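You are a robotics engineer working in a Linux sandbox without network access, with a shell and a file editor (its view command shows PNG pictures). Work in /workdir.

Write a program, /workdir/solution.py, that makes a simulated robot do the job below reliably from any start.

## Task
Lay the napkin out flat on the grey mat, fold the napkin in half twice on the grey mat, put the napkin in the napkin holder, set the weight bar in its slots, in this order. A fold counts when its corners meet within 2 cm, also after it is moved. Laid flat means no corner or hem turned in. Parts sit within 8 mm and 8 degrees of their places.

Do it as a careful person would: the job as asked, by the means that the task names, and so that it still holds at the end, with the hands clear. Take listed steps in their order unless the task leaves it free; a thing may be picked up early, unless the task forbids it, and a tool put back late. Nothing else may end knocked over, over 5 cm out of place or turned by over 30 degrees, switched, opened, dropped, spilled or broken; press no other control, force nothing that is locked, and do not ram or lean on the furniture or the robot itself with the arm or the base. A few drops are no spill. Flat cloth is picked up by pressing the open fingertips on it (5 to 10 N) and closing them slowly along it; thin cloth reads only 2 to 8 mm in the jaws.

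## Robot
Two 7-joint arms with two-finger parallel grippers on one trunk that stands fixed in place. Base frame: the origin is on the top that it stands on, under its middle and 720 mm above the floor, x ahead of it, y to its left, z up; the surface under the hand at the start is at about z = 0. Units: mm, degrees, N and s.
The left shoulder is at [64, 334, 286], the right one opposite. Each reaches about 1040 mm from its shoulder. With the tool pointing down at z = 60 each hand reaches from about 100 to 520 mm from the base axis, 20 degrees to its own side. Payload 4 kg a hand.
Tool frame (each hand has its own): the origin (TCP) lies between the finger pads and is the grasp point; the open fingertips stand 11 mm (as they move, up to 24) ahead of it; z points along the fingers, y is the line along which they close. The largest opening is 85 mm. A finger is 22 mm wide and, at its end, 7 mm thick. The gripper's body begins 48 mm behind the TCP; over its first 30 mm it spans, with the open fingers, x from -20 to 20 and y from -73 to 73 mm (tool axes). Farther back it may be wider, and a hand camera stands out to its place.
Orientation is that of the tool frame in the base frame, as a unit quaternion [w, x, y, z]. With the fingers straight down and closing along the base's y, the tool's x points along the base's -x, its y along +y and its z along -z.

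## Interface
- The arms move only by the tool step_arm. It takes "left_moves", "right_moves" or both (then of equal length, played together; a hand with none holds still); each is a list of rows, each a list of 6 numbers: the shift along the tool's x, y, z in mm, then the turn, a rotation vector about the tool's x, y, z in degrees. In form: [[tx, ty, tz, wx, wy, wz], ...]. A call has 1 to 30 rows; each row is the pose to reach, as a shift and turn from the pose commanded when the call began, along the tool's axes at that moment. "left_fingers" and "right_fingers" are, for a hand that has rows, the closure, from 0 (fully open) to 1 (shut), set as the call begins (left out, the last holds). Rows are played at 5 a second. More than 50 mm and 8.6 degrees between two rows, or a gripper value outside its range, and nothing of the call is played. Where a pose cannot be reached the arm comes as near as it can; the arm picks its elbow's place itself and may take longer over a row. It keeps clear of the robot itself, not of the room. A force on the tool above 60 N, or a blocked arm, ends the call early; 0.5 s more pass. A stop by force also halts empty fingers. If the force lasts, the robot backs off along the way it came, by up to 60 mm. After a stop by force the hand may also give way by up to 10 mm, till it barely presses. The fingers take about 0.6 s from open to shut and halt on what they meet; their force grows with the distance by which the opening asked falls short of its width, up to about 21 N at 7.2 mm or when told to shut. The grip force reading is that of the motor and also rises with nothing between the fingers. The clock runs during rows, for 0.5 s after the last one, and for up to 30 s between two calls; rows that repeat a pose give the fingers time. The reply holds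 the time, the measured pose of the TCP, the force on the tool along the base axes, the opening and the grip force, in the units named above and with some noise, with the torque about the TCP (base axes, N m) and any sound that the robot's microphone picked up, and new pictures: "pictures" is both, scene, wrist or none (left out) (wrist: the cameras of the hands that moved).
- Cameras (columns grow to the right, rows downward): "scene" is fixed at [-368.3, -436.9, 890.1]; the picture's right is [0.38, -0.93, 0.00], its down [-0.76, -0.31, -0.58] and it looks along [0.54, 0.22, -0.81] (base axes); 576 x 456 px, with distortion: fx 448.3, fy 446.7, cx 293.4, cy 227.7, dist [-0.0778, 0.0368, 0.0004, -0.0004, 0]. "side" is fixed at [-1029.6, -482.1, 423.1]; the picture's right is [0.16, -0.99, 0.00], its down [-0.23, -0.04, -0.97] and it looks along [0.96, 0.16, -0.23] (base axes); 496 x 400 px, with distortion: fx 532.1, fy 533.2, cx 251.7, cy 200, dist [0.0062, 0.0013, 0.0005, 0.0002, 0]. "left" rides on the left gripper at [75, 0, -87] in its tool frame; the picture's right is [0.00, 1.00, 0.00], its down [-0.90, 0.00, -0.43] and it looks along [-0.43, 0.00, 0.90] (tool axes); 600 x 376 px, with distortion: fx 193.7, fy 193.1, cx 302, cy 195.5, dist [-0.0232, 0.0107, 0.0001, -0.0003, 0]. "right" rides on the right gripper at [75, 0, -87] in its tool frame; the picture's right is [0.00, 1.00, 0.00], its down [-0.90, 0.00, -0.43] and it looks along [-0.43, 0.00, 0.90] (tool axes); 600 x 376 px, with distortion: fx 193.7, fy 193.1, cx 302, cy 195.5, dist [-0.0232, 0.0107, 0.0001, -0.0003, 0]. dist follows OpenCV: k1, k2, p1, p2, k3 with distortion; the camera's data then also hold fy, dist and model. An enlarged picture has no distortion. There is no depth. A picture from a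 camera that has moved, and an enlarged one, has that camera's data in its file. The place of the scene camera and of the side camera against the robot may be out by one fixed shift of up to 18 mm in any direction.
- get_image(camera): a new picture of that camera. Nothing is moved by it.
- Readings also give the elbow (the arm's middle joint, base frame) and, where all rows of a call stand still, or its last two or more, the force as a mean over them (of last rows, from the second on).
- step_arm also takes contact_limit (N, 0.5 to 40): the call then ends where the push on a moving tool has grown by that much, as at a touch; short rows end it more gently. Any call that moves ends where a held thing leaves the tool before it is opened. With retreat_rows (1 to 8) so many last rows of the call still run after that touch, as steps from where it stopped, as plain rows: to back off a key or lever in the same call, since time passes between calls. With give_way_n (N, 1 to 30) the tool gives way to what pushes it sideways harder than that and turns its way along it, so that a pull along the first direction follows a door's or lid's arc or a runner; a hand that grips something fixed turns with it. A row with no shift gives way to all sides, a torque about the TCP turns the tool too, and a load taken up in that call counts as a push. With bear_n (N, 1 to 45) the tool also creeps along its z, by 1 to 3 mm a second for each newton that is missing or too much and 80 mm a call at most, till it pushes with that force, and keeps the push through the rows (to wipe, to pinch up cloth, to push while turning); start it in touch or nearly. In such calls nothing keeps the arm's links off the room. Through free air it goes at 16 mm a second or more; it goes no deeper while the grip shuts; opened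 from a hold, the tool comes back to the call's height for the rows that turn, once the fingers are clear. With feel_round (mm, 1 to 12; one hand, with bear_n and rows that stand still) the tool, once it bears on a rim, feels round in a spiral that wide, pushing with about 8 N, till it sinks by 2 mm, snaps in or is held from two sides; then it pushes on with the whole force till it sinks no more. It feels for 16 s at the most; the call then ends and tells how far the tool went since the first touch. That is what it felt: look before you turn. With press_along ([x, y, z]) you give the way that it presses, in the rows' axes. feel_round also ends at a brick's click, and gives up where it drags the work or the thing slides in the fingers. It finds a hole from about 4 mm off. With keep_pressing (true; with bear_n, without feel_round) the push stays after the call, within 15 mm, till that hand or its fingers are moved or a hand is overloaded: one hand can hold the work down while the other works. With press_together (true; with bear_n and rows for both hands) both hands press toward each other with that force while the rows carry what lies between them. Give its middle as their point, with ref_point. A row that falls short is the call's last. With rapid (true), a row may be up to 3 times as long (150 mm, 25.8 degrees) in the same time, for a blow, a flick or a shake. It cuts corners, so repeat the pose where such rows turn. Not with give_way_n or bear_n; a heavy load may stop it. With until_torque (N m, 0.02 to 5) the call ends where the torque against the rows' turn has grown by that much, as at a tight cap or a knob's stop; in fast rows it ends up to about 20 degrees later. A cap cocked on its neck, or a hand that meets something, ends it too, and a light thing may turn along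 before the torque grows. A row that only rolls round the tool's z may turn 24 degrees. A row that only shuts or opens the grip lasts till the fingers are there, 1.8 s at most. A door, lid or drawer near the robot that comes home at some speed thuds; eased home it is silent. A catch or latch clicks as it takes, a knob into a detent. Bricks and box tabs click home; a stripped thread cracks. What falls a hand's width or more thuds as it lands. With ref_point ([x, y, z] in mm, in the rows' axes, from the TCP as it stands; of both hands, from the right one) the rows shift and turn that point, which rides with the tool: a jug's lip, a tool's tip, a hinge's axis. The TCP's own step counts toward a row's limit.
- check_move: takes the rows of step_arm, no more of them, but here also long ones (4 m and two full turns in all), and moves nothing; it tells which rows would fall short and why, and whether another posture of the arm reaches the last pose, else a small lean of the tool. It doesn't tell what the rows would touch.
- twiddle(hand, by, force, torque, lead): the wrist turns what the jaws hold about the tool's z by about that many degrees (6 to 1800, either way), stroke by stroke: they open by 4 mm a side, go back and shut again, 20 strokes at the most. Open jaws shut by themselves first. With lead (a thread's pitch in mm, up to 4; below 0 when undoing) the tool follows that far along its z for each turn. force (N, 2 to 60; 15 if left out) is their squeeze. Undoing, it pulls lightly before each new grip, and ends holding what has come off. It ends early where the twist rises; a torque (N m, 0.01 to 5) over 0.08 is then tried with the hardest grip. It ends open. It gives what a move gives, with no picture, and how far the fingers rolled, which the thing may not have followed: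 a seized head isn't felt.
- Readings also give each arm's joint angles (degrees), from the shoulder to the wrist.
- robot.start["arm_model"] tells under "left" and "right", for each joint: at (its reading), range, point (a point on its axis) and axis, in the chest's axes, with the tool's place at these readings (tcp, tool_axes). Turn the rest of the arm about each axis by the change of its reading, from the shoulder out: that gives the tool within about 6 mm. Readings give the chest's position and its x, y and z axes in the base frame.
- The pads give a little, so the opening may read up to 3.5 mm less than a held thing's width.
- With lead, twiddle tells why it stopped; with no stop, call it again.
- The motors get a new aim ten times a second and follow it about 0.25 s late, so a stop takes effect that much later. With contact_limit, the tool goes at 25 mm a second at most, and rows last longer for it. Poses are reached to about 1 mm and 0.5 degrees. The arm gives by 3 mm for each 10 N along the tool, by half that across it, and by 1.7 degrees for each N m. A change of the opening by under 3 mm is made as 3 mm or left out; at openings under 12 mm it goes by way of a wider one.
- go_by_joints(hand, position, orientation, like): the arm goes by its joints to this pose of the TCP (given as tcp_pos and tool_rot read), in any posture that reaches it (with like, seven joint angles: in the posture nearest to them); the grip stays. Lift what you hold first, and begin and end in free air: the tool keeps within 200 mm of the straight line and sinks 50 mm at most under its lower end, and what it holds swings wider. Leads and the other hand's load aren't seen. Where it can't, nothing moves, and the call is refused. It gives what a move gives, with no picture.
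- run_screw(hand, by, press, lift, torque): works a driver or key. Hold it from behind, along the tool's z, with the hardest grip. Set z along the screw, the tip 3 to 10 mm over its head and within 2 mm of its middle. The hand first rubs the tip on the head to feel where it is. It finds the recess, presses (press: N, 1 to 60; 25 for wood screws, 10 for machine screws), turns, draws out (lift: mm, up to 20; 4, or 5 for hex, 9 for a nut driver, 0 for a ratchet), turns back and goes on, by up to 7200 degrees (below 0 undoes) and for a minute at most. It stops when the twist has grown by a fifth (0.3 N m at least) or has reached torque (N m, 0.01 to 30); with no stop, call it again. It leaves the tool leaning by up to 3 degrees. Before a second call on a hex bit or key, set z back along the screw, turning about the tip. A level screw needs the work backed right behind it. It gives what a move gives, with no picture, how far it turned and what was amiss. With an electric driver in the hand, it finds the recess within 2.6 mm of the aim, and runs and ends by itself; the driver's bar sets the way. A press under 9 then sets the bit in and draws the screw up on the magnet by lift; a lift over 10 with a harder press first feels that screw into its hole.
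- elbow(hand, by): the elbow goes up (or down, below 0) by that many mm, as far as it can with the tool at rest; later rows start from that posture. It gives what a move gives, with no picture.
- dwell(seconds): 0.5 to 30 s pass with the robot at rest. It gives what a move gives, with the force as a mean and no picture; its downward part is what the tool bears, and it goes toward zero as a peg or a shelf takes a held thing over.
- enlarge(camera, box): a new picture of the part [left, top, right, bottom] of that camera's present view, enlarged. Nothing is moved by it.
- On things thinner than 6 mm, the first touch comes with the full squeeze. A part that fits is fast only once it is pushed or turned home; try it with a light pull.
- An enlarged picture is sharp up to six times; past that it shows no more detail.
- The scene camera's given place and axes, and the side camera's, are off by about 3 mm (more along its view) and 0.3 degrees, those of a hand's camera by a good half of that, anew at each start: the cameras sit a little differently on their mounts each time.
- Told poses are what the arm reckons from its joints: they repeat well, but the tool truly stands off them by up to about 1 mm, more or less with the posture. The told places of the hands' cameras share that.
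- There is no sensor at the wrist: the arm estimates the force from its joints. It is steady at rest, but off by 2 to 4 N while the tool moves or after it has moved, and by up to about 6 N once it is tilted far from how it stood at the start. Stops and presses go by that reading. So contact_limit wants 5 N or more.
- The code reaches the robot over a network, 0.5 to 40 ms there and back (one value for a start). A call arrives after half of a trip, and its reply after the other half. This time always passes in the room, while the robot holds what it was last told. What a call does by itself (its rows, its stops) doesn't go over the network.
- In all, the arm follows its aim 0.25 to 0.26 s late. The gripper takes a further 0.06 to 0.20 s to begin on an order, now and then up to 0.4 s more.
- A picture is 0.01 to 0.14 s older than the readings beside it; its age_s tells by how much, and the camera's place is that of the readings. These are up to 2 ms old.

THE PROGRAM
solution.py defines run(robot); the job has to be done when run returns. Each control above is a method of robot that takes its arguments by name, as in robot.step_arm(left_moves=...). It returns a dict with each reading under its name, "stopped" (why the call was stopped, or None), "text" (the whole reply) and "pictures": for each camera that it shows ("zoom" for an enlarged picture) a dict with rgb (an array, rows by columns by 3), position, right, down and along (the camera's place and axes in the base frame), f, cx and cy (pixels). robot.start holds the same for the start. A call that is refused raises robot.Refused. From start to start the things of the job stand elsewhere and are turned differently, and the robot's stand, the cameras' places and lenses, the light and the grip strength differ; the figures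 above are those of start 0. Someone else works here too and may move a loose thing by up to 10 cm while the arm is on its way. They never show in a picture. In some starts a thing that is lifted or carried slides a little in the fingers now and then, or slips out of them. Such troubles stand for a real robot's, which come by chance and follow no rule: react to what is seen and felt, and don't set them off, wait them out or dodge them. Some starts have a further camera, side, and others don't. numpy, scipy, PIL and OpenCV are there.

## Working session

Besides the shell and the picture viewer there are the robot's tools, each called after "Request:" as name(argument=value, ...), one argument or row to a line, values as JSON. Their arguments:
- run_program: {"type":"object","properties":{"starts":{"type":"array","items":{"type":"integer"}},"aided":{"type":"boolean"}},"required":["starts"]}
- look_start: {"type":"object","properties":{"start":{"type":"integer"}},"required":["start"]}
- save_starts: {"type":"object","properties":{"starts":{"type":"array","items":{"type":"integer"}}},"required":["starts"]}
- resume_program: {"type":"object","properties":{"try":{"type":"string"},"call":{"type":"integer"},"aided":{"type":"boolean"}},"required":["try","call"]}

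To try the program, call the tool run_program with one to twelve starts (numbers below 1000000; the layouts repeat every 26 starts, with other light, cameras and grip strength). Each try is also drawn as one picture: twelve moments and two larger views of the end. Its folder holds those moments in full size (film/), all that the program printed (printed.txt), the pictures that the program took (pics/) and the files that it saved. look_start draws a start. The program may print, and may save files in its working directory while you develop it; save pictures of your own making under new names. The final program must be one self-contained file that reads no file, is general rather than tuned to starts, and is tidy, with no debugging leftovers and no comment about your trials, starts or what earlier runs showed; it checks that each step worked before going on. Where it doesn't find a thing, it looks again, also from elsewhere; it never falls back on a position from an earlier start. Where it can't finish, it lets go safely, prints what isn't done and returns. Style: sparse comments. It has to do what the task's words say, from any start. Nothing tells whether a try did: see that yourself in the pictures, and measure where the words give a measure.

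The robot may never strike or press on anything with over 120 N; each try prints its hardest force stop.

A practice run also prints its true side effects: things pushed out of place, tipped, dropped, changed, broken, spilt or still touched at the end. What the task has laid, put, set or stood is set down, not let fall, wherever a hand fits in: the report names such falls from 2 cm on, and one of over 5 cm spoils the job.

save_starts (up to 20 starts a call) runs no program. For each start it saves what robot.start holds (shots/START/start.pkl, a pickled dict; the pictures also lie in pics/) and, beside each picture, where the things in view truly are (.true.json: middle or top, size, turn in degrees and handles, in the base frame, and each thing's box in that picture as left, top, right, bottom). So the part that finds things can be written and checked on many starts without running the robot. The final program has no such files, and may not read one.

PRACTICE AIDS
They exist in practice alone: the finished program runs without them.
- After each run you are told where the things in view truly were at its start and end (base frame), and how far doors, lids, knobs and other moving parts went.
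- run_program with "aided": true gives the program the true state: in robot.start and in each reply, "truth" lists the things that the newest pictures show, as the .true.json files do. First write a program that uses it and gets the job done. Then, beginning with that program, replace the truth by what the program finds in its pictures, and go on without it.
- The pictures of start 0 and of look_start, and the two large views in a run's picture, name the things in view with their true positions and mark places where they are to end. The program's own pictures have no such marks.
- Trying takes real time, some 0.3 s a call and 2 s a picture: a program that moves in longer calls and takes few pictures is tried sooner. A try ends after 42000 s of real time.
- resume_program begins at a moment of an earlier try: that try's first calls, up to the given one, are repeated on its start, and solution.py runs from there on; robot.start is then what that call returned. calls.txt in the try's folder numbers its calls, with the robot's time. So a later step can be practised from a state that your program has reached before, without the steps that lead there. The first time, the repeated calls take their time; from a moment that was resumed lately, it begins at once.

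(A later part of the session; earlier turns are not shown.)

```bash
cd /workdir && cat src/d_job.py
```

```text
def trailing(way, start, back):
    """Poses along a way for a hand that draws the napkin: it turns as the napkin does and leans ahead of it."""
    axle, last = start + AXLE * back, start
    for p in way:
        for q in np.linspace(last, p[:2], 20):
            back = unit(axle - q)
            axle = q + AXLE * back
        last = p[:2]
        lean = Rotation.from_rotvec(25 * at(-left_of(back), 0), degrees=True).as_matrix()
        yield p, lean @ reachable('right', last - 140 * back, heading(back) + 90)


class Job:
    def __init__(self, robot):
        self.robot = robot
        self.hands = Hands(robot)
        self.cloth = self.plan = self.mat = self.holder = self.bar = None
        self.stripes = {}
        self.folds = self.rounds = self.misses = self.seatings = 0
        self.parked = self.stowed = self.tidied = self.done = False
        self.from_far = self.drawn = self.creased = False

    # Looking

    def look(self, place, R=slanted(), **options):
        self.hands.move({'right': [camera_pose(place, R)]}, pictures='wrist', **options)
        return self.hands.picture('right')

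    def clear_hands(self):
        """Raises both hands and takes the right one aside, into a posture from which it turns either way."""
        hands = self.hands
        hands.shift({hand: (0, 0, max(130 - hands.tip(hand)[2], 0)) for hand in HANDS}, opening=OPENING)
        if np.linalg.norm(hands.tip('left') - hands.tip('right')) < 260:
            hands.shift({'right': (50, -200, 60)})
        hands.swing('right', ((420, -520, 250), tool(90)), [-28, 20, 0, 90, 0, 70, -70])

    def survey(self):
        """Looks down on the napkin."""
        hands = self.hands
        self.clear_hands()
        hands.swing('left', camera_pose((380, -60, 520), tool(90, 270, 12)), [40, 15, 0, 70, 0, 90, 50])
        picture = self.robot.enlarge(camera='left', box=[110, 0, 490, 238])['pictures']['zoom']
        if self.mat is None:
            self.mat = locate(picture, MAT, 0, (60, -330), (320, -30), range(-6, 7, 2))[1]
        self.plan = Plan(picture, (-40, -440), (720, 240), 2.0)
        self.cloth = Cloth(self.plan, largest(self.plan.cloth()))
        return self.cloth

    def find_holder(self):
        low, high = (-20, -760), (330, -420)
        for place in ((170, -570, 400), (120, -640, 450), (240, -520, 450)):
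            score, centre, yaw = locate(self.look(place, opening=0), HOLDER, RIM, low, high, range(-20, 21, 2))
            if score > 0.3:
                picture = self.look(at(centre, 300))
                _, centre, yaw = locate(picture, HOLDER, RIM, centre - 12, centre + 12, [yaw])
                self.holder = between_posts(picture, centre, yaw), yaw
                return
        raise Failed('the napkin holder was not found')

    # Laying flat

    def draw_out(self):
        """Drags the far side away from the robot, which brings the near hem within reach and straightens it."""
        cloth, ends = self.cloth, {}
        for hand, side in zip(HANDS, (1, -1)):
            end = cloth.outline[np.argmax(cloth.outline @ (0.6 * cloth.far + 0.8 * side * left_of(cloth.far)))]
            ends[hand] = cloth.inside(end, 20)
        half = min(np.linalg.norm(ends['left'] - ends['right']) + 40, SIDE - 50) / 2
        goals = {hand: ((620, -30 + side * half), tool(0)) for hand, side in zip(HANDS, (1, -1))}
        if ends['left'][1] - ends['right'][1] < 175:
            del ends['left'], goals['left']
        self.hands.drag({hand: (p, reachable(hand, p, 0, free=True)) for hand, p in ends.items()}, goals)

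    def take_corners(self, edge, guesses):
        """At each corner one finger pins the cloth while the other pushes the hem up. Gives the hem's length."""
        hands, corners = self.hands, dict(guesses)

        def aim(lacking, attempt):
            bite, inset, tilt = BITE + 1 + attempt, INSET + 1.5 * attempt, 2 + 0.4 * attempt
            goals, ahead = {}, 3 - bite / 2
            hands.hover(edge.goals({hand: corners[hand] for hand in lacking}, ahead), bite + 6)
            for hand in lacking:
                corners[hand], *hems = hands.corner(hand, corners[hand], edge.out + edge.sides[hand])
                across = min(hems, key=lambda hem: abs(hem @ edge.out))
                turn = np.clip(heading((-across @ edge.sides[hand], across @ edge.out)), -15, 15)
                turn *= np.sign(left_of(edge.out) @ edge.sides[hand])
                out = direction(heading(edge.out) + turn)
                goals[hand] = (corners[hand] + ahead * out + inset * direction(heading(-edge.sides[hand]) + turn),
                               tool(edge.yaws[hand] + turn, heading(-out), tilt))
            return goals, bite + 6
        hands.gather(HANDS, aim)
        span = np.linalg.norm(hands.tip('left') - hands.tip('right'))
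        hands.carry({hand: [(hands.tip(hand) + at(-10 * edge.out, 40), tool(edge.yaws[hand]))] for hand in HANDS}, pace=20)
        return span + 2 * INSET

    def outer_corner(self, hand, edge, guess, level=1.5):
        """The corner of all layers together."""
        plan, outward = self.hands.plan(hand, guess, level), unit(edge.out + edge.sides[hand])
        points = plan.xy[plan.cloth() & (np.linalg.norm(plan.xy - guess, axis=-1) < 60)]
        if len(points) < 200:
            raise Unclear('a corner of the napkin is not where it was expected')
        return points[points @ outward > (points @ outward).max() - 1.5].mean(0) + 2 * outward

    def pinch_fold(self, hand, guess, inward, yaw, level):
        """Takes a fold from above, one finger outside it."""
        hands, bite, opening = self.hands, 22, 31
        plan = hands.plan(hand, guess, level)
        grip = plan.edge(plan.cloth(), guess + 15 * inward, -inward) + (bite - opening / 2) * inward
        hands.move({hand: [(at(grip, 35), tool(yaw))]}, opening=opening)
        hands.pinch({hand: (grip, tool(yaw, heading(inward), 3))}, opening)
        hands.check_grip([hand])
        return grip

    def take_short_hem(self, edge):
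        """Gets both ends of the strip's right hem between the pads. The hands raise it for one another."""
        hands, onward, far = self.hands, -edge.out, edge.sides['right']
        _, crease, corner, _ = self.cloth.square
        yaw = heading(onward)
        R = tool(yaw + 90, yaw, 47)

        def ramp(p, z, opening):
            return at(p, z + 6) + opening / 2 * R[:, 1] * np.sign(R[2, 1]), R
        hands.move({'left': [((330, -100, 120), tool(90))], 'right': [((420, -400, 150), tool(135))]}, opening=70)
        hands.move({'left': [(at(crease + 70 * onward + 6 * far, HOVER), tool(yaw))],
                    'right': [ramp(crease + 75 * far - 70 * onward, 30, 64)]}, pictures='wrist', opening=64)
        grip = self.pinch_fold('left', crease + 50 * onward, far, yaw, 5.0)
        closer = min(5 * self.misses, 10)
        start = grip + (30 - closer) * far + ((crease - grip) @ onward + DEPTH) * onward
        hands.carry({'left': [(at(grip, 30), tool(yaw)), (at(grip + 3 * far, 50 + closer), tool(yaw, yaw + 180, 18))]}, pace=15)
        hands.move({'right': [ramp(start - 52 * onward, 3, 64)]}, pace=25)
        hands.move({'right': [ramp(start - 7 * onward, 3, 64)]}, pace=15)
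        middle = start + (27 + closer) * far
        hands.move({'right': [ramp(middle, 2, 44)], 'left': [(at(grip, 28), tool(yaw, yaw + 180, 10))]},
                   opening={'left': 0, 'right': 44}, pace=15)
        hands.move({'right': [ramp(middle, 3, 24)], 'left': [(at(grip - 4 * far, 12), tool(yaw))]},
                   opening={'left': 0, 'right': 24})
        hands.move({'right': [ramp(middle, 3, 0)]}, opening=0)
        hands.stay(['left'], 1, opening=40)
        if hands.width('right') < DOUBLE and self.misses < 2:
            self.misses += 1
            hands.move({'right': [ramp(middle, 3, 14), ramp(middle - 60 * onward, 3, 14)]}, opening=14, pace=12)
            raise Failed('the right hand holds only one layer')
        hands.check_grip(['right'])

        post = middle - 49 * far + 32 * onward
        upright = tool(yaw - 90, yaw - 90, 8)
        hands.move({'left': [(at(grip, 70), tool(yaw)), (at(post + 40 * onward - 18 * far, 125), upright)]}, opening=64)
        hands.carry({'right': [(at(middle + 35 * onward, 60), tool(yaw + 90, yaw + 108, 22))]}, pace=20)
        hands.move({'left': [(at(post + 14 * onward - 28 * far, 92), upright), (at(post, 73), upright)]}, pace=25)
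        self.note('around')
        hands.stay(['left'], 1, opening=0)
        hands.check_grip(['left'])
        self.note('taken')
        hands.carry({'left': [(at(post - 30 * onward - 10 * far, 18), tool(yaw - 90, yaw, 12))],
                     'right': [ramp(middle, 6, 0)]}, pace=15)
        hands.move({'right': [ramp(middle, 3, 14)]}, opening=14, pictures='wrist')
        end = edge.place('right', self.outer_corner('right', edge, corner, 3.0), -DEPTH, GRIP - 5)
        hands.move({'right': [ramp(end, 2, 14)]}, pace=12)
        hands.move({'right': [ramp(end, 3, 0)]}, opening=0)
        self.note('held')
        hands.check_grip(HANDS)
        if hands.width('right') < hands.width('left') - 0.25:
            raise Failed('the right hand holds only one layer')

    def note(self, tag):
        pass

    def pinch_side(self, far):
        """Takes the uppermost layer at both ends of a side, whatever its shape. Gives the hands' yaws."""
        hands, yaws = self.hands, {'left': 270, 'right': 90}
        ends = self.cloth.ends(far)

        def aim(lacking, attempt):
            places = {hand: self.cloth.inside(ends[hand], 26 + 5 * attempt) for hand in lacking}
            goals = {hand: (p, reachable(hand, p, yaws[hand])) for hand, p in places.items()}
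            hands.hover(goals, 40 + 5 * attempt)
            return goals, 40 + 5 * attempt
        hands.move({'left': [((450, 120, 200), tool(180))]})
        hands.gather(HANDS, aim)
        return yaws

    def shake_out(self):
        """Hangs the napkin by one side and lays it down again. What hung lowest are true corners, to be taken next."""
        hands, cloth, far = self.hands, self.cloth, self.from_far
        yaws, span = dict.fromkeys(HANDS, 90), SIDE + 2 - 2 * INSET
        self.from_far, self.creased = not far, self.creased or far
        if not far and cloth.lengths[0] > 250 and abs(cloth.far[1]) < 0.4:
            out = -unit(left_of(cloth.square[1] - cloth.square[0]))
            edge = Edge(out, -left_of(out), dict.fromkeys(HANDS, heading(-out) + 90))
            with suppress(Unclear):
                self.take_corners(edge, dict(zip(HANDS, cloth.square[:2])))
        if not any(map(hands.holds, HANDS)):
            yaws = self.pinch_side(far)
        turn, origin = (0, np.array([0, -45])) if far else (ASKEW, np.array([17, -94]))
        edge = Edge(direction(turn), direction(turn + 90), {hand: yaw + turn for hand, yaw in yaws.items()})

        def route(span, *stations):
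            hem = {hand: origin + side * (span / 2 + INSET) for hand, side in edge.sides.items()}
            return edge.route(hem, *stations)
        start = (hands.tip('left')[0] + hands.tip('right')[0]) / 2
        held = np.clip(np.linalg.norm(hands.tip('left') - hands.tip('right')), 120, span)
        hands.carry(route(held, (max(start - 60, 330), 190, 0), (270, 400, 15)) if far else
                    route(held, (min(start + 80, 560), 170, 0), (570, 400, -15)), pace=35)
        span = hands.stretch(span)
        hands.carry(route(span, (285, 330, 12), (350, 305, 0), (475, 160, -10), (590, 55, -18), (645, 39, -18)) if far else
                    route(span, (555, 330, -12), (490, 305, 0), (365, 160, 15), (240, 50, 27), (182, 39, 27)), pace=30)
        hands.stay(HANDS, 1, opening=50)
        hands.shift({hand: (-30 if far else 30, 0, 60) for hand in HANDS})

    def lay_flat(self):
        """Hanging undoes what is turned over; drawing to and fro unrolls what is turned under."""
        cloth = self.cloth
        self.rounds += self.from_far
        if self.from_far and cloth.measures(SIDE, SIDE, 70, 0.8) and abs(cloth.far[1]) < 0.3 and self.rounds % 3:
            self.from_far = False
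            self.slide_home()
        elif min(p[0] for p in cloth.ends(self.from_far).values()) < (290 if self.from_far else 230) and not self.drawn:
            self.drawn = True
            self.draw_out()
        else:
            self.drawn = False
            self.shake_out()

    def slide_home(self):
        """Draws the open napkin onto the mat, as near to the robot's feet as it fits."""
        cloth = self.cloth
        far = direction(ASKEW - 1)
        near_right = (FOOT + 3) * far + (BASES['right'] @ left_of(far) + FOOT + 1) * left_of(far)
        targets = {'left': near_right + SIDE * left_of(far), 'right': near_right}
        tools = {'left': tool(0, 180, 25), 'right': tool(0, 222, 34)}
        starts, ends = {}, {}
        for hand, corner, side in (('left', 0, -1), ('right', 1, 1)):
            starts[hand] = cloth.square[corner] + 40 * cloth.far + 32 * side * left_of(cloth.far), tools[hand]
            ends[hand] = targets[hand] + 40 * far + 32 * side * left_of(far), tools[hand]
        self.hands.drag(starts, ends, pace=15)

    # Folding

    def skew(self):
        """Stretches one diagonal, so that the first fold falls with its upper layer a little to the left."""
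        hands, corners = self.hands, self.cloth.square
        excess = np.linalg.norm(corners[0] - corners[2]) - np.linalg.norm(corners[1] - corners[3])
        way = unit(corners[3] - corners[1])
        post, start = corners[1] + 22 * way, corners[3] - 22 * way
        pin = post, reachable('right', post, 0, free=True)
        hands.drag({'left': (start, tool(45)), 'right': pin},
                   {'left': (start + np.clip(20 + 0.64 * excess, 0, 30) * way, tool(45)), 'right': pin}, pace=4)

    def first_fold(self):
        """Hangs the napkin by its far corners, lays the near half down turned over and the far half on top of it."""
        hands, cloth = self.hands, self.cloth
        self.from_far = True
        for hand, corner, inward in (('left', 3, -left_of(cloth.far)), ('right', 2, left_of(cloth.far))):
            hem = self.plan.edge(self.plan.cloth(), cloth.square[corner] + 30 * (inward - cloth.far), -inward)
            self.stripes[hand] = self.plan.first_stripe(hem, inward)
        span = self.take_corners(Edge(cloth.far, left_of(cloth.far), dict.fromkeys(HANDS, heading(cloth.far) + 90)),
                                 {'left': cloth.square[3], 'right': cloth.square[2]})
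        half = np.clip(span + 3, SIDE, SIDE + 5) / 2
        edge = Edge(direction(0), direction(90), dict.fromkeys(HANDS, 90))
        hem = np.array([self.mat[0] + MAT.half[0] - 17, -111])
        corners = {hand: hem + side * half for hand, side in edge.sides.items()}
        hands.carry(edge.route(corners, (-8, 170, 0), (-8, 300, 0), (27, 372, 0)), pace=35)
        hands.carry(edge.route(corners, (2, 337, 0), (-58, 312, 0), (-148, 232, 12), (-238, 140, 24)), pace=28)
< truncated lines 264-319 >
...ute(hinge, (171, 10, 30))['left'][0]
        hands.carry(landing, pace=22)
        self.note('placed')
        hands.shift({'left': (0, 0, 0), 'right': (0, 0, 7)}, opening=24)
        tip, R = hands.pose('left')
        sweep = {'left': [(at(tip[:2] + ahead * onward, z), R) for ahead, z in ((45, 24), (50, 80))],
                 'right': [(at(edge.place('right', corner, ahead, GRIP + 5), z), tool(yaw + 90, yaw + 180, lean))
                           for ahead, z, lean in ((4, 17, 20), (9, 80, 0))]}
        hands.move(sweep, pace=15)
        hands.move({'right': [((470, -200, 170), tool(135))]})
        self.folds = 2
        self.note('released')

    # Putting away

    def drift(self):
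        """The angle by which the trailing napkin lies off the line behind the hand."""
        tip, R = self.hands.pose('right')
        back = -unit(R[:2, 1])
        plan = self.hands.plan('right', tip[:2] + 140 * back, 6.0, 150)
        offsets = plan.xy[largest(plan.cloth())] - tip[:2]
        band = offsets[np.abs(offsets @ back - 140) < 15] @ left_of(back)
        if len(band) < 100 or abs(np.ptp(band) - SIDE / 2) > 35:
            return 0.0
        return heading((140, np.percentile(band, (2, 98)).mean()))

    def put_away(self):
        """Takes the napkin by the middle of its last fold and trails it round to the holder and over its rim."""
        hands, cloth, bite, opening = self.hands, self.cloth, 39, 51
        self.find_holder()
        centre, yaw = self.holder
        inward = left_of(cloth.far)
        hands.move({'right': [((380, -400, 200), tool(90))]})
        hands.hover({'right': (cloth.centre - 80 * inward, tool(heading(inward) + 90))}, opening, 110)
        plan = Plan(hands.picture('right'), cloth.centre - 170, cloth.centre + 170, 10.0, 1.0)
        grip = plan.edge(largest(plan.cloth()), cloth.centre, -inward, 10) + (bite - opening / 2) * inward
        hands.pinch({'right': (grip, tool(heading(inward) + 90, heading(inward), 10))}, opening)
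        hands.check_grip(['right'])

        def stations(course, *places):
            goal = centre - 78 * direction(yaw) + 2 * direction(yaw + 90)
            return [at(goal + x * direction(course) + y * direction(course + 90), z) for x, y, z in places]
        way = [at(grip - 8 * inward, 22), at(grip - 45 * inward, 32)]
        way += stations(yaw, (355, 300, 32), (375, 200, 32), (375, -70, 32))
        hands.carry({'right': list(trailing(way, grip, inward))}, pace=30, pictures='wrist')
        swing = [(375 - AXLE * direction(angle)[0], -AXLE * direction(angle)[1], 32) for angle in (90, 67, 45, 22, 0)]
        rest = stations(yaw - np.clip(self.drift(), -7, 7), *swing, (215, 0, 80), (135, 0, 85), (95, 0, 45), (0, 0, 27))
        hands.carry({'right': list(trailing(way + rest, grip, inward))[len(way):]}, pace=30)
        hands.stay(['right'], 1, opening=38)
        self.stowed = True
        hands.rise(['right'], 110)
        hands.shift({'right': (60, -100, 40)})

    def napkin_in_holder(self):
        centre, yaw = self.holder
        self.plan = Plan(self.look(at(centre + [115, -20], 300), opening=0), centre - 170, centre + 170, 8.0, 1.0)
        offsets = (self.plan.xy - centre) @ np.array([direction(yaw), direction(yaw + 90)]).T
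        return Cloth(self.plan, self.plan.pile() & (np.abs(offsets) < 113).all(-1))

    def tidy(self):
        """Evens the napkin's corners again where carrying has drawn the top layer back."""
        cloth = self.napkin_in_holder()
        corner, far, inward = cloth.square[2], cloth.far, left_of(cloth.far)
        force, gap = 4.5, np.inf
        for attempt in range(6):
            upper = self.upper_corner(self.plan, corner - 15 * far + 3 * inward, inward, -far, 'right')
            short, narrow = (0, 0) if upper is None else np.maximum(((corner - upper) @ far, (upper - corner) @ inward), 0)
            before, gap = gap, np.hypot(short, narrow)
            if gap < 14.5 or attempt == 5:
                break
            force += gap > before - 2
            start = upper - 45 * far + 12 * inward
            end = start + np.clip(short - 2, 0, 28) * far - max(narrow - 5, 0) * inward
            R = reachable('right', start, heading(far) + 90)
            self.hands.drag({'right': (start, R)}, {'right': (end, R)}, 5, force, 8.0)
            cloth = self.napkin_in_holder()
        if gap > 24 or not cloth.measures(SIDE / 2, SIDE / 2, 45, 0.75):
            self.fetch()
            raise Failed('the napkin has come undone in the holder')
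        self.tidied = True

    def fetch(self):
        """Draws the napkin out of the holder again."""
        hands, grip = self.hands, self.holder[0] + [55, 0]
        goal = {'right': (grip, reachable('right', grip, 90))}
        hands.hover(goal, 51)
        hands.pinch(goal, 51, 8.0)
        hands.carry({'right': [(at(grip, 120), goal['right'][1]), (at(grip + [280, 0], 140), tool(90))]}, pace=25)
        self.stowed, self.folds = False, 0

    # The weight bar

    def find_bar(self):
        """Its middle, its heading and the height of its foot: on the table, or else on the holder."""
        for shape, place in product((BAR, FALLEN_BAR), ((430, -470, 400), (480, -330, 420), (330, -560, 450))):
            picture = self.look(place, slanted(90), opening=0)
            score, centre, along = locate(picture, shape, shape.height, (170, -770), (715, -250), range(0, shape.period, 3))
            if self.stowed and (score < 0.55 or np.abs(centre - self.holder[0]).max() < 110):
                found = self.bar_on_holder(centre if score > 0.55 else self.holder[0])
                if found is not None:
                    return *found, RIM
            elif score > 0.55:
                return centre, along, 0.0
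        raise Unclear('the weight bar was not found')

    def bar_on_holder(self, near):
        """The place of its knob and the bar's heading, or None."""
        centre, yaw = self.holder
        picture = self.look(at(near + [45, 0], 300), opening=0)
        low, high = np.maximum(near - 85, centre - 112), np.minimum(near + 85, centre + 112)
        score, knob, _ = locate(picture, KNOB, RIM + 32, low, high, [0])
        if score < 0.25:
            return None
        return knob, locate(picture, BAR, RIM + 10, knob - 20, knob + 20, yaw + np.arange(45, 136, 3))[2]

    def sight_bar(self, centre, yaw, reach, shape=BAR):
        """How well and where the hand's newest picture shows the bar near a place, and the heading across it."""
        headings = [yaw + turn + side for turn in range(76, 105, 2) for side in range(0, shape.period, 180)]
        score, centre, along = locate(self.hands.picture('right'), shape, shape.height, centre - reach, centre + reach, headings)
        return score, centre, along - 90

    def right_bar(self, centre, across, yaw):
        """Stands a bar that lies on its side on its feet again."""
        hands = self.hands
        knob, yaw = centre - 19 * direction(across), wrap(across, yaw - 90)
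        R = slanted(yaw) if direction(across) @ direction(yaw) < 0 else reachable('right', knob, yaw)
        rolled = Rotation.from_rotvec(55 * at(direction(across + 90), 0), degrees=True).as_matrix() @ R
        place = ROOM + 130 * rolled[:2, 2]

        def route(*stations):
            return {'right': [(at(p, z) + 5 * R[:, 2], R) for p, z, R in stations]}
        hands.move(route((knob, 55, R)), opening=50)
        hands.move(route((knob, 13, R)), pace=8, contact_limit=7.0)
        hands.stay(['right'], 1, opening=0)
        self.check_bar()
        hands.carry(route((knob, 32, R), (place, 32, rolled), (place, 28, rolled)), pace=20)
        hands.stay(['right'], 1, opening=50)

    def take_bar(self, centre, along, level):
        """Grips the knob, closing along the bar. Gives the bar's place, the hand's yaw and the height of the bar's foot."""
        hands = self.hands
        yaw = wrap(along - 90, 110 if centre[0] > 500 else -25 if centre[0] > 400 else -90)
        if level == 0:
            hands.move({'right': [on_knob(centre + 20 * direction(yaw), yaw, 65)]}, opening=50, pictures='wrist')
            fallen, *lying = self.sight_bar(centre, yaw, 30, FALLEN_BAR)
            upright, centre, yaw = self.sight_bar(centre, yaw, 40)
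            if fallen > max(upright, 0.4) + 0.3:
                self.right_bar(*lying, yaw)
                raise Failed('the weight bar had fallen over')
            if upright < 0.4:
                raise Unclear('the weight bar is not where it was expected')
        hands.move({'right': [on_knob(centre, yaw, 2 * level + 30)]}, opening=50)
        if not hands.move({'right': [on_knob(centre, yaw, 0)]}, pace=8, contact_limit=7.0):
            hands.shift({'right': (0, 0, 4)})
        hands.stay(['right'], 1, opening=0, pictures='wrist')
        self.check_bar()
        return centre, yaw, level

    def check_bar(self):
        if not 17 < self.hands.width('right') < 28:
            raise Failed('the weight bar is not in the fingers')

    def carry_bar(self, *stations, pace=28):
        self.hands.carry({'right': [on_knob(*station) for station in stations]}, pace=pace)
        self.check_bar()

    def lower_bar(self, place, yaw, height):
        """Goes down till the bar meets something; gives the height reached."""
        self.hands.move({'right': [on_knob(place, yaw, height)]}, pace=5, contact_limit=7.0)
        return self.hands.tip('right')[2] - on_knob(place, yaw, 0)[0][2]

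    def release_bar(self, place, yaw):
        self.check_bar()
        self.hands.stay(['right'], 1, opening=50)
        self.hands.move({'right': [on_knob(place, yaw, 110)]})

    def shift_bar(self, centre, yaw, level, place, aim):
        """Carries the gripped bar low over the table and lays it down; it is turned where there is room."""
        height, turning = POSTS + 16 if level else 18, np.array([ROOM[0], place[1]])
        turn = [(turning, (yaw + aim) / 2, 18), (turning, aim, 18)] if abs(yaw - aim) > 45 else []
        over = [(centre + [170, 0], yaw, height)] if level else []
        self.carry_bar((centre, yaw, height), *over, *turn, (place, aim, 18))
        self.lower_bar(place, aim, -4)
        self.release_bar(place, aim)

    def park_bar(self):
        """Moves the bar to where neither the leaning hand nor the trailing napkin meets it."""
        centre, along, level = self.find_bar()
        if centre[0] - BAR.size * abs(direction(along)[0]) < PARK[0] - 50:
            self.shift_bar(*self.take_bar(centre, along, level), PARK, 180)
        self.parked = True

    def set_bar(self):
        """The bar is laid before the holder and gripped afresh there, for it may turn in the fingers on a long way."""
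        self.clear_hands()
        self.find_holder()
        slots, aim = self.holder
        across, stage = direction(aim), slots + 200 * direction(aim) - 25 * direction(aim + 90)
        centre, yaw, level = self.take_bar(*self.find_bar())
        if level or np.linalg.norm(centre - stage) > 40 or abs(yaw - aim) > 20:
            self.shift_bar(centre, yaw, level, stage, aim)
            self.tidied = level == 0
            return
        score, seen, seen_yaw = self.sight_bar(centre, yaw, 8)
        if score > 0.4:
            slots, aim = slots + ((centre - seen) @ across - 0.7) * across, aim + yaw - seen_yaw
        self.carry_bar((centre, yaw, 18), (slots + 160 * across, aim, RIM + 18),
                       (slots + 70 * across, aim, POSTS + 16), (slots, aim, POSTS + 16))
        for ahead, aside in ((0, 0), (3, 0), (-3, 0), (0, 3), (0, -3)):
            place = slots + ahead * across + aside * left_of(across)
            self.carry_bar((place, aim, POSTS + 12))
            if self.lower_bar(place, aim, RIM - 6) < RIM + 5:
                self.release_bar(place, aim)
                return self.check_seat()
            self.hands.rise(['right'], on_knob(place, aim, POSTS + 12)[0][2])
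        self.shift_bar(slots, aim, RIM, stage, aim)

    def check_seat(self):
        """The knob has to stand over the middle; a bar that does not show well is seated again, twice at most."""
        centre, yaw = self.holder
        found = self.bar_on_holder(centre)
        shown = locate(self.hands.picture('right'), BAR, RIM + 10, centre - 4, centre + 4, yaw + np.arange(88, 93))[0] > 0.38
        self.seatings += 1
        if found is None or np.linalg.norm(found[0] - centre) > 8 or not (shown or self.seatings > 2):
            raise Failed('the weight bar is not in its slots')
        self.done = True

    # The order of things

    def spread(self, hand):
        """Lays out at length what hangs from one hand."""
        hands = self.hands
        other, side = ('right', 1) if hand == 'left' else ('left', -1)
        hands.stay([other], 1, opening=40)
        hands.move({other: [((450, -90 - 300 * side, 300), hands.pose(other)[1])]})
        tip, R = hands.pose(hand)
        way = (340, -60 + 60 * side, max(tip[2], 140)), (470, -40 + 90 * side, 130), (620, -30 + 140 * side, 45)
        hands.move({hand: [(p, R) for p in way]}, pace=30)
        self.from_far = True

    def let_go(self):
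        """Sets down what is still held and takes the hands up."""
        hands = self.hands
        holding = [hand for hand in HANDS if hands.holds(hand)]
        if len(holding) == 1 and self.folds == 0 and hands.tip(holding[0])[2] > 90 and hands.width(holding[0]) < 10:
            self.spread(holding[0])
        if holding:
            hands.rise(holding, 30, contact_limit=8.0)
            hands.stay(holding, 1, opening=50)
        self.clear_hands()

    def next_step(self):
        if self.stowed:
            return self.set_bar() if self.tidied else self.tidy()
        cloth = self.survey()
        if not self.parked:
            self.park_bar()
        elif self.folds == 2 and cloth.packet():
            self.put_away()
        elif self.folds == 1 and cloth.strip():
            self.second_fold()
        elif not cloth.flat():
            self.folds = 0
            self.lay_flat()
        elif cloth.centre[0] > 280:
            self.skew()
            self.survey()
            self.slide_home()
        else:
            self.first_fold()

    def undone(self):
        steps = (('lay the napkin flat and fold it', self.folds > 0), ('fold it again', self.folds > 1),
                 ('put it in the holder', self.tidied), ('set the weight bar in its slots', self.done))
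        return [step for step, done in steps if not done]


def run(robot):
    job, troubles = Job(robot), Counter()
    for _ in range(70):
        try:
            job.next_step()
        except (Failed, robot.Refused) as trouble:
            troubles[str(trouble)] += 1
            with suppress(Failed, robot.Refused):
                job.let_go()
        if job.done:
            return
        if max(troubles.values(), default=0) > 12:
            break
    print('Not done:', '; '.join(job.undone()))
    print('Troubles:', '; '.join(troubles))
```

```bash
cd /workdir && sed -n 260,322p src/d_job.py
```

```text
        hem = np.array([self.mat[0] + MAT.half[0] - 17, -111])
        corners = {hand: hem + side * half for hand, side in edge.sides.items()}
        hands.carry(edge.route(corners, (-8, 170, 0), (-8, 300, 0), (27, 372, 0)), pace=35)
        hands.carry(edge.route(corners, (2, 337, 0), (-58, 312, 0), (-148, 232, 12), (-238, 140, 24)), pace=28)
        hands.carry(edge.route(corners, (-178, 150, 12), (-118, 110, 0)), pace=28, pictures='wrist')
        unfolding = {'left': -35, 'right': -25} if self.creased else {'left': -41, 'right': -28}
        for station, options in (((-78, 62, 0), {'pictures': 'wrist'}), ((unfolding, 39, 0), {})):
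            for hand in HANDS:
                with suppress(Failed):
                    corners[hand] = hands.corner(hand, corners[hand], edge.out + edge.sides[hand], 5.0)[0]
            middle = (corners['left'][1] + corners['right'][1]) / 2 + STAGGER
            aims = {hand: np.array([p[0], middle]) + half * edge.sides[hand] for hand, p in corners.items()}
            hands.carry(edge.route(aims, station), pace=22, **options)
        hands.stay(HANDS, 1, opening=50)
        hands.move({hand: [(at(p, 50), R)] for hand, (p, R) in edge.goals(aims, -22, 10).items()})
        hands.stay(HANDS, 1, opening=0)
        hands.press(edge.goals(aims, -22, 10), 0, 6.0, 2.0)
        hands.rise(HANDS)
        hands.hover(edge.goals(corners, -15, {'left': -5, 'right': 65}), OPENING, 110)
        self.check_first_fold(edge, corners)
        self.folds = 1

    def upper_corner(self, plan, corner, along, across, side):
        """Where the top layer's corner is, by the stripes; None where they do not tell."""
        return self.stripes.get(side) and plan.top_corner(corner, along, across, self.stripes[side])

    def check_first_fold(self, edge, corners):
        for hand, corner in corners.items():
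            upper = self.upper_corner(self.hands.plan(hand, corner, 3.0), corner, -edge.out, -edge.sides[hand], hand)
            if upper is not None:
                ahead, aside = upper - corner
                if np.hypot(ahead, aside) > 21 or aside < -8 or (hand == 'right' and ahead < 2):
                    raise Failed('the corners of the first fold do not meet')

    def second_fold(self):
        """Turns the right half of the strip over onto the left half, keeping it taut so that the fold forms in the middle."""
        hands = self.hands
        near_left, near_right, far_right, far_left = self.cloth.square
        onward = unit(far_left + near_left - far_right - near_right)
        yaw = heading(onward)
        yaws = {'left': yaw - 90, 'right': yaw + 90}
        self.take_short_hem(Edge(-onward, left_of(onward), yaws))
        edge, reach = Edge(onward, left_of(onward), yaws), SIDE / 2 - HELD
        apart = -(hands.tip('left') - hands.tip('right'))[:2] @ edge.sides['right']

        def route(hinge, *stations):
            """A station is the angle through which the half has turned, and how far the left and the right hand lean."""
            hinges = {'left': hinge + apart * edge.sides['left'], 'right': hinge}
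            return {hand: [(at(hinges[hand] - reach * direction(angle)[0] * onward, reach * direction(angle)[1]),
                            tool(yaws[hand], yaw + 180, leans[i])) for angle, *leans in stations]
                    for i, hand in enumerate(HANDS)}
        hinge = hands.tip('right')[:2] + reach * onward
        hands.carry(route(hinge, (15, -12, -40), (35, -10, -25), (60, 0, -10), (85, 0, 0)), pace=28)
        hands.raise_elbows()
        hands.carry(route(hinge, (100, 5, 5)), pace=28, pictures='wrist')
        self.note('over')
        corner = self.outer_corner('right', edge, far_left - 12 * onward)
        hinge = edge.place('right', corner, -SIDE / 2 - 8, GRIP + 5)
        landing = route(hinge, (130, 10, 20), (150, 10, 25), (165, 10, 30), (176, 10, 30))
        landing['left'][-1] = route(hinge, (171, 10, 30))['left'][0]
        hands.carry(landing, pace=22)
        self.note('placed')
        hands.shift({'left': (0, 0, 0), 'right': (0, 0, 7)}, opening=24)
```

```bash
cd /workdir && cat src/a_core.py src/c_hands.py
```

```text
"""Lay a napkin flat, fold it twice, put it in its holder and set the weight bar on it."""
from collections import Counter
from contextlib import suppress
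from itertools import combinations, product

import cv2
import numpy as np
from scipy.spatial.transform import Rotation

HANDS = ('left', 'right')
TIP = 24.0                                 # shut fingertips ahead of the TCP
WRIST = 333.0                              # wrist behind the shut fingertips
CAMERA = np.array([75.0, 0.0, -87.0])      # hand camera in the tool frame
OPENING = 85.0
BASES = {'left': np.array([60.0, 330.0]), 'right': np.array([60.0, -330.0])}
FOOT = 46.0                                # radius of the arms' feet and of the trunk's foot
HOVER = 75.0

SIDE = 375.0                               # of the napkin
ASKEW = -5.0                               # turned so, most of the open napkin fits on the mat beside the feet
BITE, INSET = 31.0, 7.5                    # cloth gathered at a corner; fingers' middle from the side hem
FIRM = 1.3                                 # least opening read with a ridge of cloth in the fingers
DOUBLE = 1.85                              # least opening read with two flat layers
DEPTH = 31.0                               # of a grip on the faces of the cloth
GRIP = 16.0                                # from the corner, for the second fold
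HELD = 33.0                                # cloth between the pads once they have shut
STAGGER = 6.0                              # of the first fold's layers; the second fold takes it up
AXLE = 130.0                               # behind the hand; the trailing napkin turns about it
RIM, POSTS = 20.0, 42.0                    # heights of the holder
PARK = np.array([600.0, -570.0])           # for the bar, clear of the folding and the carrying
ROOM = np.array([470.0, -570.0])           # where the bar can be turned


class Failed(Exception):
    """A step did not work."""


class Unclear(Failed):
    """A picture does not show what was looked for."""


def unit(v):
    v = np.asarray(v, float)
    return v / max(np.linalg.norm(v), 1e-9)


def heading(v):
    return float(np.degrees(np.arctan2(v[1], v[0])))


def direction(degrees):
    return np.array([np.cos(np.radians(degrees)), np.sin(np.radians(degrees))])


def left_of(v):
    return np.array([-v[1], v[0]])


def wrap(degrees, low, period=180.0):
    return (degrees - low) % period + low


def at(p, z):
    return np.array([p[0], p[1], z], float)


def each(value, hand):
    return value[hand] if isinstance(value, dict) else value


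def tool(yaw, toward=180.0, lean=0.0):
    """Fingers down, closing along the heading yaw + 90, their tips swung to the heading `toward`."""
    axis = at(-left_of(direction(toward)), 0)
    turn = Rotation.from_rotvec(axis * lean, degrees=True) * Rotation.from_euler('z', yaw, degrees=True)
    return turn.as_matrix() @ np.diag([-1.0, 1.0, -1.0])


def slanted(yaw=0.0):
    """The tool leaning so that its camera looks straight down."""
    return tool(yaw, yaw + 180, 25)


def on_knob(p, yaw, height):
    """The pose in which the hand holds the weight bar with its foot at that height."""
    R = slanted(yaw)
    return at(p, height + 24) + 9 * R[:, 2], R


def reachable(hand, p, yaw, free=False):
    """The most upright tool that reaches p; unless free, it leans only about its closing axis."""
    out = np.asarray(p[:2]) - BASES[hand]
    back = unit(out) if free else direction(yaw) * np.sign(direction(yaw) @ out)
    leans = [lean for lean in range(41) if np.linalg.norm(out + back * WRIST * np.sin(np.radians(lean))) > 268]
    return tool(yaw, heading(-back), min(leans, default=40))


def touch_height(R, opening):
    """Height of the shut fingertips' place at which the fingers meet the table."""
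    drawn_back = np.interp(opening, [0, 40, 50, 65, 85], [0, 0, 1.5, 5, 12])
    return 11 * abs(R[2, 0]) + (7 + opening / 2) * abs(R[2, 1]) + drawn_back * R[2, 2]


class Arms:
    """Moves the hands; a pose is (place of the shut fingertips, rotation matrix)."""

    def __init__(self, robot):
        self.robot = robot
        self.now = robot.start
        self.shut = dict.fromkeys(HANDS, False)

    def pose(self, hand):
        w, x, y, z = self.now[hand + '_tool_rot']
        R = Rotation.from_quat([x, y, z, w]).as_matrix()
        return np.array(self.now[hand + '_tcp_pos'], float) + TIP * R[:, 2], R

    def tip(self, hand):
        return self.pose(hand)[0]

    def width(self, hand):
        return self.now[hand + '_grip_width']

    def force(self, hand):
        return np.array(self.now[hand + '_wrist_force'], float)

    def picture(self, hand):
        return self.now['pictures'][hand]

    def step(self, rows, opening=None, **options):
        for hand, moves in rows.items():
            options[hand + '_moves'] = moves
            if opening is not None:
                options[hand + '_fingers'] = float(1 - each(opening, hand) / OPENING)
                self.shut[hand] = each(opening, hand) == 0
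        self.now = self.robot.step_arm(**options)
        stopped = self.now['stopped']
        if stopped and 'held thing' not in stopped and 'contact_limit' not in options:
            raise Failed('an arm was stopped: ' + stopped)
        return not stopped

    def stay(self, hands, rows=1, **options):
        return self.step({hand: [[0.0] * 6] * rows for hand in hands}, **options)

    def move(self, routes, pace=44.0, **options):
        """Takes each hand through its list of poses, in step with the other. False if it was stopped."""
        paths = {hand: [self.pose(hand)] for hand in routes}
        for leg in range(max(map(len, routes.values()))):
            legs, count = {}, 1
            for hand, route in routes.items():
                p0, R0 = paths[hand][-1]
                p1, R1 = route[min(leg, len(route) - 1)]
                turn = Rotation.from_matrix(R0.T @ R1).as_rotvec()
                legs[hand] = p0, p1 - p0, R0, turn
                count = max(count, np.linalg.norm(p1 - p0) / pace, np.degrees(np.linalg.norm(turn)) / 7.8)
            count = int(np.ceil(count))
            for hand, (p0, shift, R0, turn) in legs.items():
                paths[hand] += [(p0 + shift * k / count, R0 @ Rotation.from_rotvec(turn * k / count).as_matrix())
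                                for k in range(1, count + 1)]
        total = len(next(iter(paths.values())))
        for first in range(1, total, 30):
            rows = {hand: self.rows(hand, path[first:first + 30]) for hand, path in paths.items()}
            if not self.step(rows, **options):
                return False
            if any(np.linalg.norm(self.tip(hand) - path[:first + 30][-1][0]) > 18 for hand, path in paths.items()):
                raise Failed('an arm could not reach its place')
        return True

    def rows(self, hand, path):
        p0, R0 = self.pose(hand)
        return [[*map(float, R0.T @ (p - TIP * R[:, 2] - p0 + TIP * R0[:, 2])),
                 *map(float, Rotation.from_matrix(R0.T @ R).as_rotvec(degrees=True))] for p, R in path]

    def swing(self, hand, pose, like):
        """Goes to a pose by the joints, in the posture nearest to the given angles."""
        p, R = pose
        x, y, z, w = map(float, Rotation.from_matrix(R).as_quat())
        position = list(map(float, p - TIP * R[:, 2]))
        self.now = self.robot.go_by_joints(hand=hand, position=position, orientation=[w, x, y, z], like=like)
        if self.now['stopped']:
            raise Failed('an arm was stopped: ' + self.now['stopped'])

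    def raise_elbows(self):
        for hand in HANDS:
            if abs(self.now[hand + '_joint angles'][2]) > 55:
                self.now = self.robot.elbow(hand=hand, by=300)

    def shift(self, shifts, **options):
        return self.move({hand: [(self.tip(hand) + d, self.pose(hand)[1])] for hand, d in shifts.items()}, **options)


def camera_pose(place, R):
    return np.asarray(place, float) - R @ CAMERA + TIP * R[:, 2], R


class Hands(Arms):
    """What the fingers can do with cloth. Goals map a hand to (place on the table, rotation matrix)."""

    def hover(self, goals, opening=None, height=HOVER, **options):
        self.move({hand: [(at(p, height), R)] for hand, (p, R) in goals.items()}, opening=opening, pictures='wrist', **options)

    def rise(self, hands, height=HOVER, **options):
        self.move({hand: [(at(self.tip(hand), height), self.pose(hand)[1])] for hand in hands}, **options)

    def press(self, goals, opening, force=8.0, level=0.0):
        """Sets the fingertips down; gives the height at which each hand found the cloth."""
        lowest = {hand: touch_height(R, each(opening, hand)) for hand, (_, R) in goals.items()}
        self.move({hand: [(at(p, level + z + lowest[hand]), R) for z in (25, 1.5)] for hand, (p, R) in goals.items()}, pace=25)
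        for _ in range(5):
            self.stay(goals, 2, bear_n=force)
            if all(-self.force(hand) @ self.pose(hand)[1][:, 2] > force - 2.5 for hand in goals):
                break
        return {hand: self.tip(hand)[2] - lowest[hand] for hand in goals}

    def glide(self, goals, opening, floors, **options):
        self.move({hand: [(at(p, floors[hand] + touch_height(R, each(opening, hand))), R)] for hand, (p, R) in goals.items()},
                  opening=opening, **options)

    def drag(self, starts, ends, pace=20, force=8.0, level=0.0):
        """Presses shut fingers on the cloth and slides it."""
        self.hover(starts, 0)
        self.glide(ends, 0, self.press(starts, 0, force, level), pace=pace)
        self.shift({hand: -70 * self.pose(hand)[1][:, 2] for hand in ends})

    def pinch(self, goals, opening, level=0.0):
        """Pushes up a ridge of cloth in each hand."""
        self.press(goals, opening, level=level)
        self.stay(goals, 1, bear_n=8.0, opening=0)
        self.settle(goals)

    def settle(self, hands):
        """A ridge that wedges the fingers settles when they let go and shut again."""
        for opening in (24, 32, 40):
            wedged = [hand for hand in hands if self.width(hand) > 5.5]
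            if wedged:
                self.stay(wedged, 1, opening=opening)
                self.stay(wedged, 1, opening=0)

    def gather(self, hands, aim):
        """Pinches till each hand has a firm grip. For the hands that lack one, aim gives goals and an opening."""
        for attempt in range(4):
            goals, opening = aim(hands, attempt)
            self.pinch(goals, opening)
            hands = [hand for hand in hands if self.width(hand) < FIRM]
            if not hands:
                return
            self.stay(hands, 1, opening=opening)
            self.rise(hands, 30)
        raise Failed('the fingers got no grip on the napkin')

    def holds(self, hand):
        return self.shut[hand] and self.width(hand) > 0.6

    def check_grip(self, hands):
        if not all(self.holds(hand) for hand in hands):
            raise Failed('the fingers are empty')

    def carry(self, routes, **options):
        if not self.move(routes, **options):
            self.stay(routes)
            self.check_grip(routes)
            self.move({hand: route[-1:] for hand, route in routes.items()}, **options)
        self.check_grip(routes)

    def stretch(self, span):
        """Takes the hands apart, to a span or till the cloth between them is taut. Gives the span reached."""
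        def apart(by, **options):
            return self.shift({'left': (0, by / 2, 0), 'right': (0, -by / 2, 0)}, **options)
        slack = span - (self.tip('left') - self.tip('right'))[1]
        if slack > 3 and not apart(slack, pace=2.5, contact_limit=8.0):
            apart(-9)
            span = (self.tip('left') - self.tip('right'))[1]
        self.check_grip(HANDS)
        return span

    def plan(self, hand, middle, level=1.5, reach=110):
        """The surroundings of a point in the hand's newest picture."""
        return Plan(self.picture(hand), middle - reach, middle + reach, level, 0.75, fingers=True)

    def corner(self, hand, guess, outward, level=1.5):
        plan = self.plan(hand, guess, level)
        found = plan.corner(plan.cloth(), guess, unit(outward))
        if found is None:
            raise Unclear('a corner of the napkin is not where it was expected')
        return found


class Edge:
    """The side of the napkin that the hands work on: its outward direction, and each hand's end and yaw."""

    def __init__(self, out, left, yaws):
        self.out, self.sides, self.yaws = out, {'left': left, 'right': -left}, yaws

    def place(self, hand, corner, ahead, inset=INSET):
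        return corner + ahead * self.out - inset * self.sides[hand]

    def goals(self, corners, ahead, inset=INSET):
        return {hand: (self.place(hand, p, ahead, each(inset, hand)), tool(self.yaws[hand])) for hand, p in corners.items()}

    def route(self, corners, *stations):
        """Poses beside the corners; a station is (how far ahead, height, lean of the tips against that way)."""
        return {hand: [(at(self.place(hand, p, each(ahead, hand)), z), tool(self.yaws[hand], heading(-self.out), lean))
                       for ahead, z, lean in stations] for hand, p in corners.items()}
```

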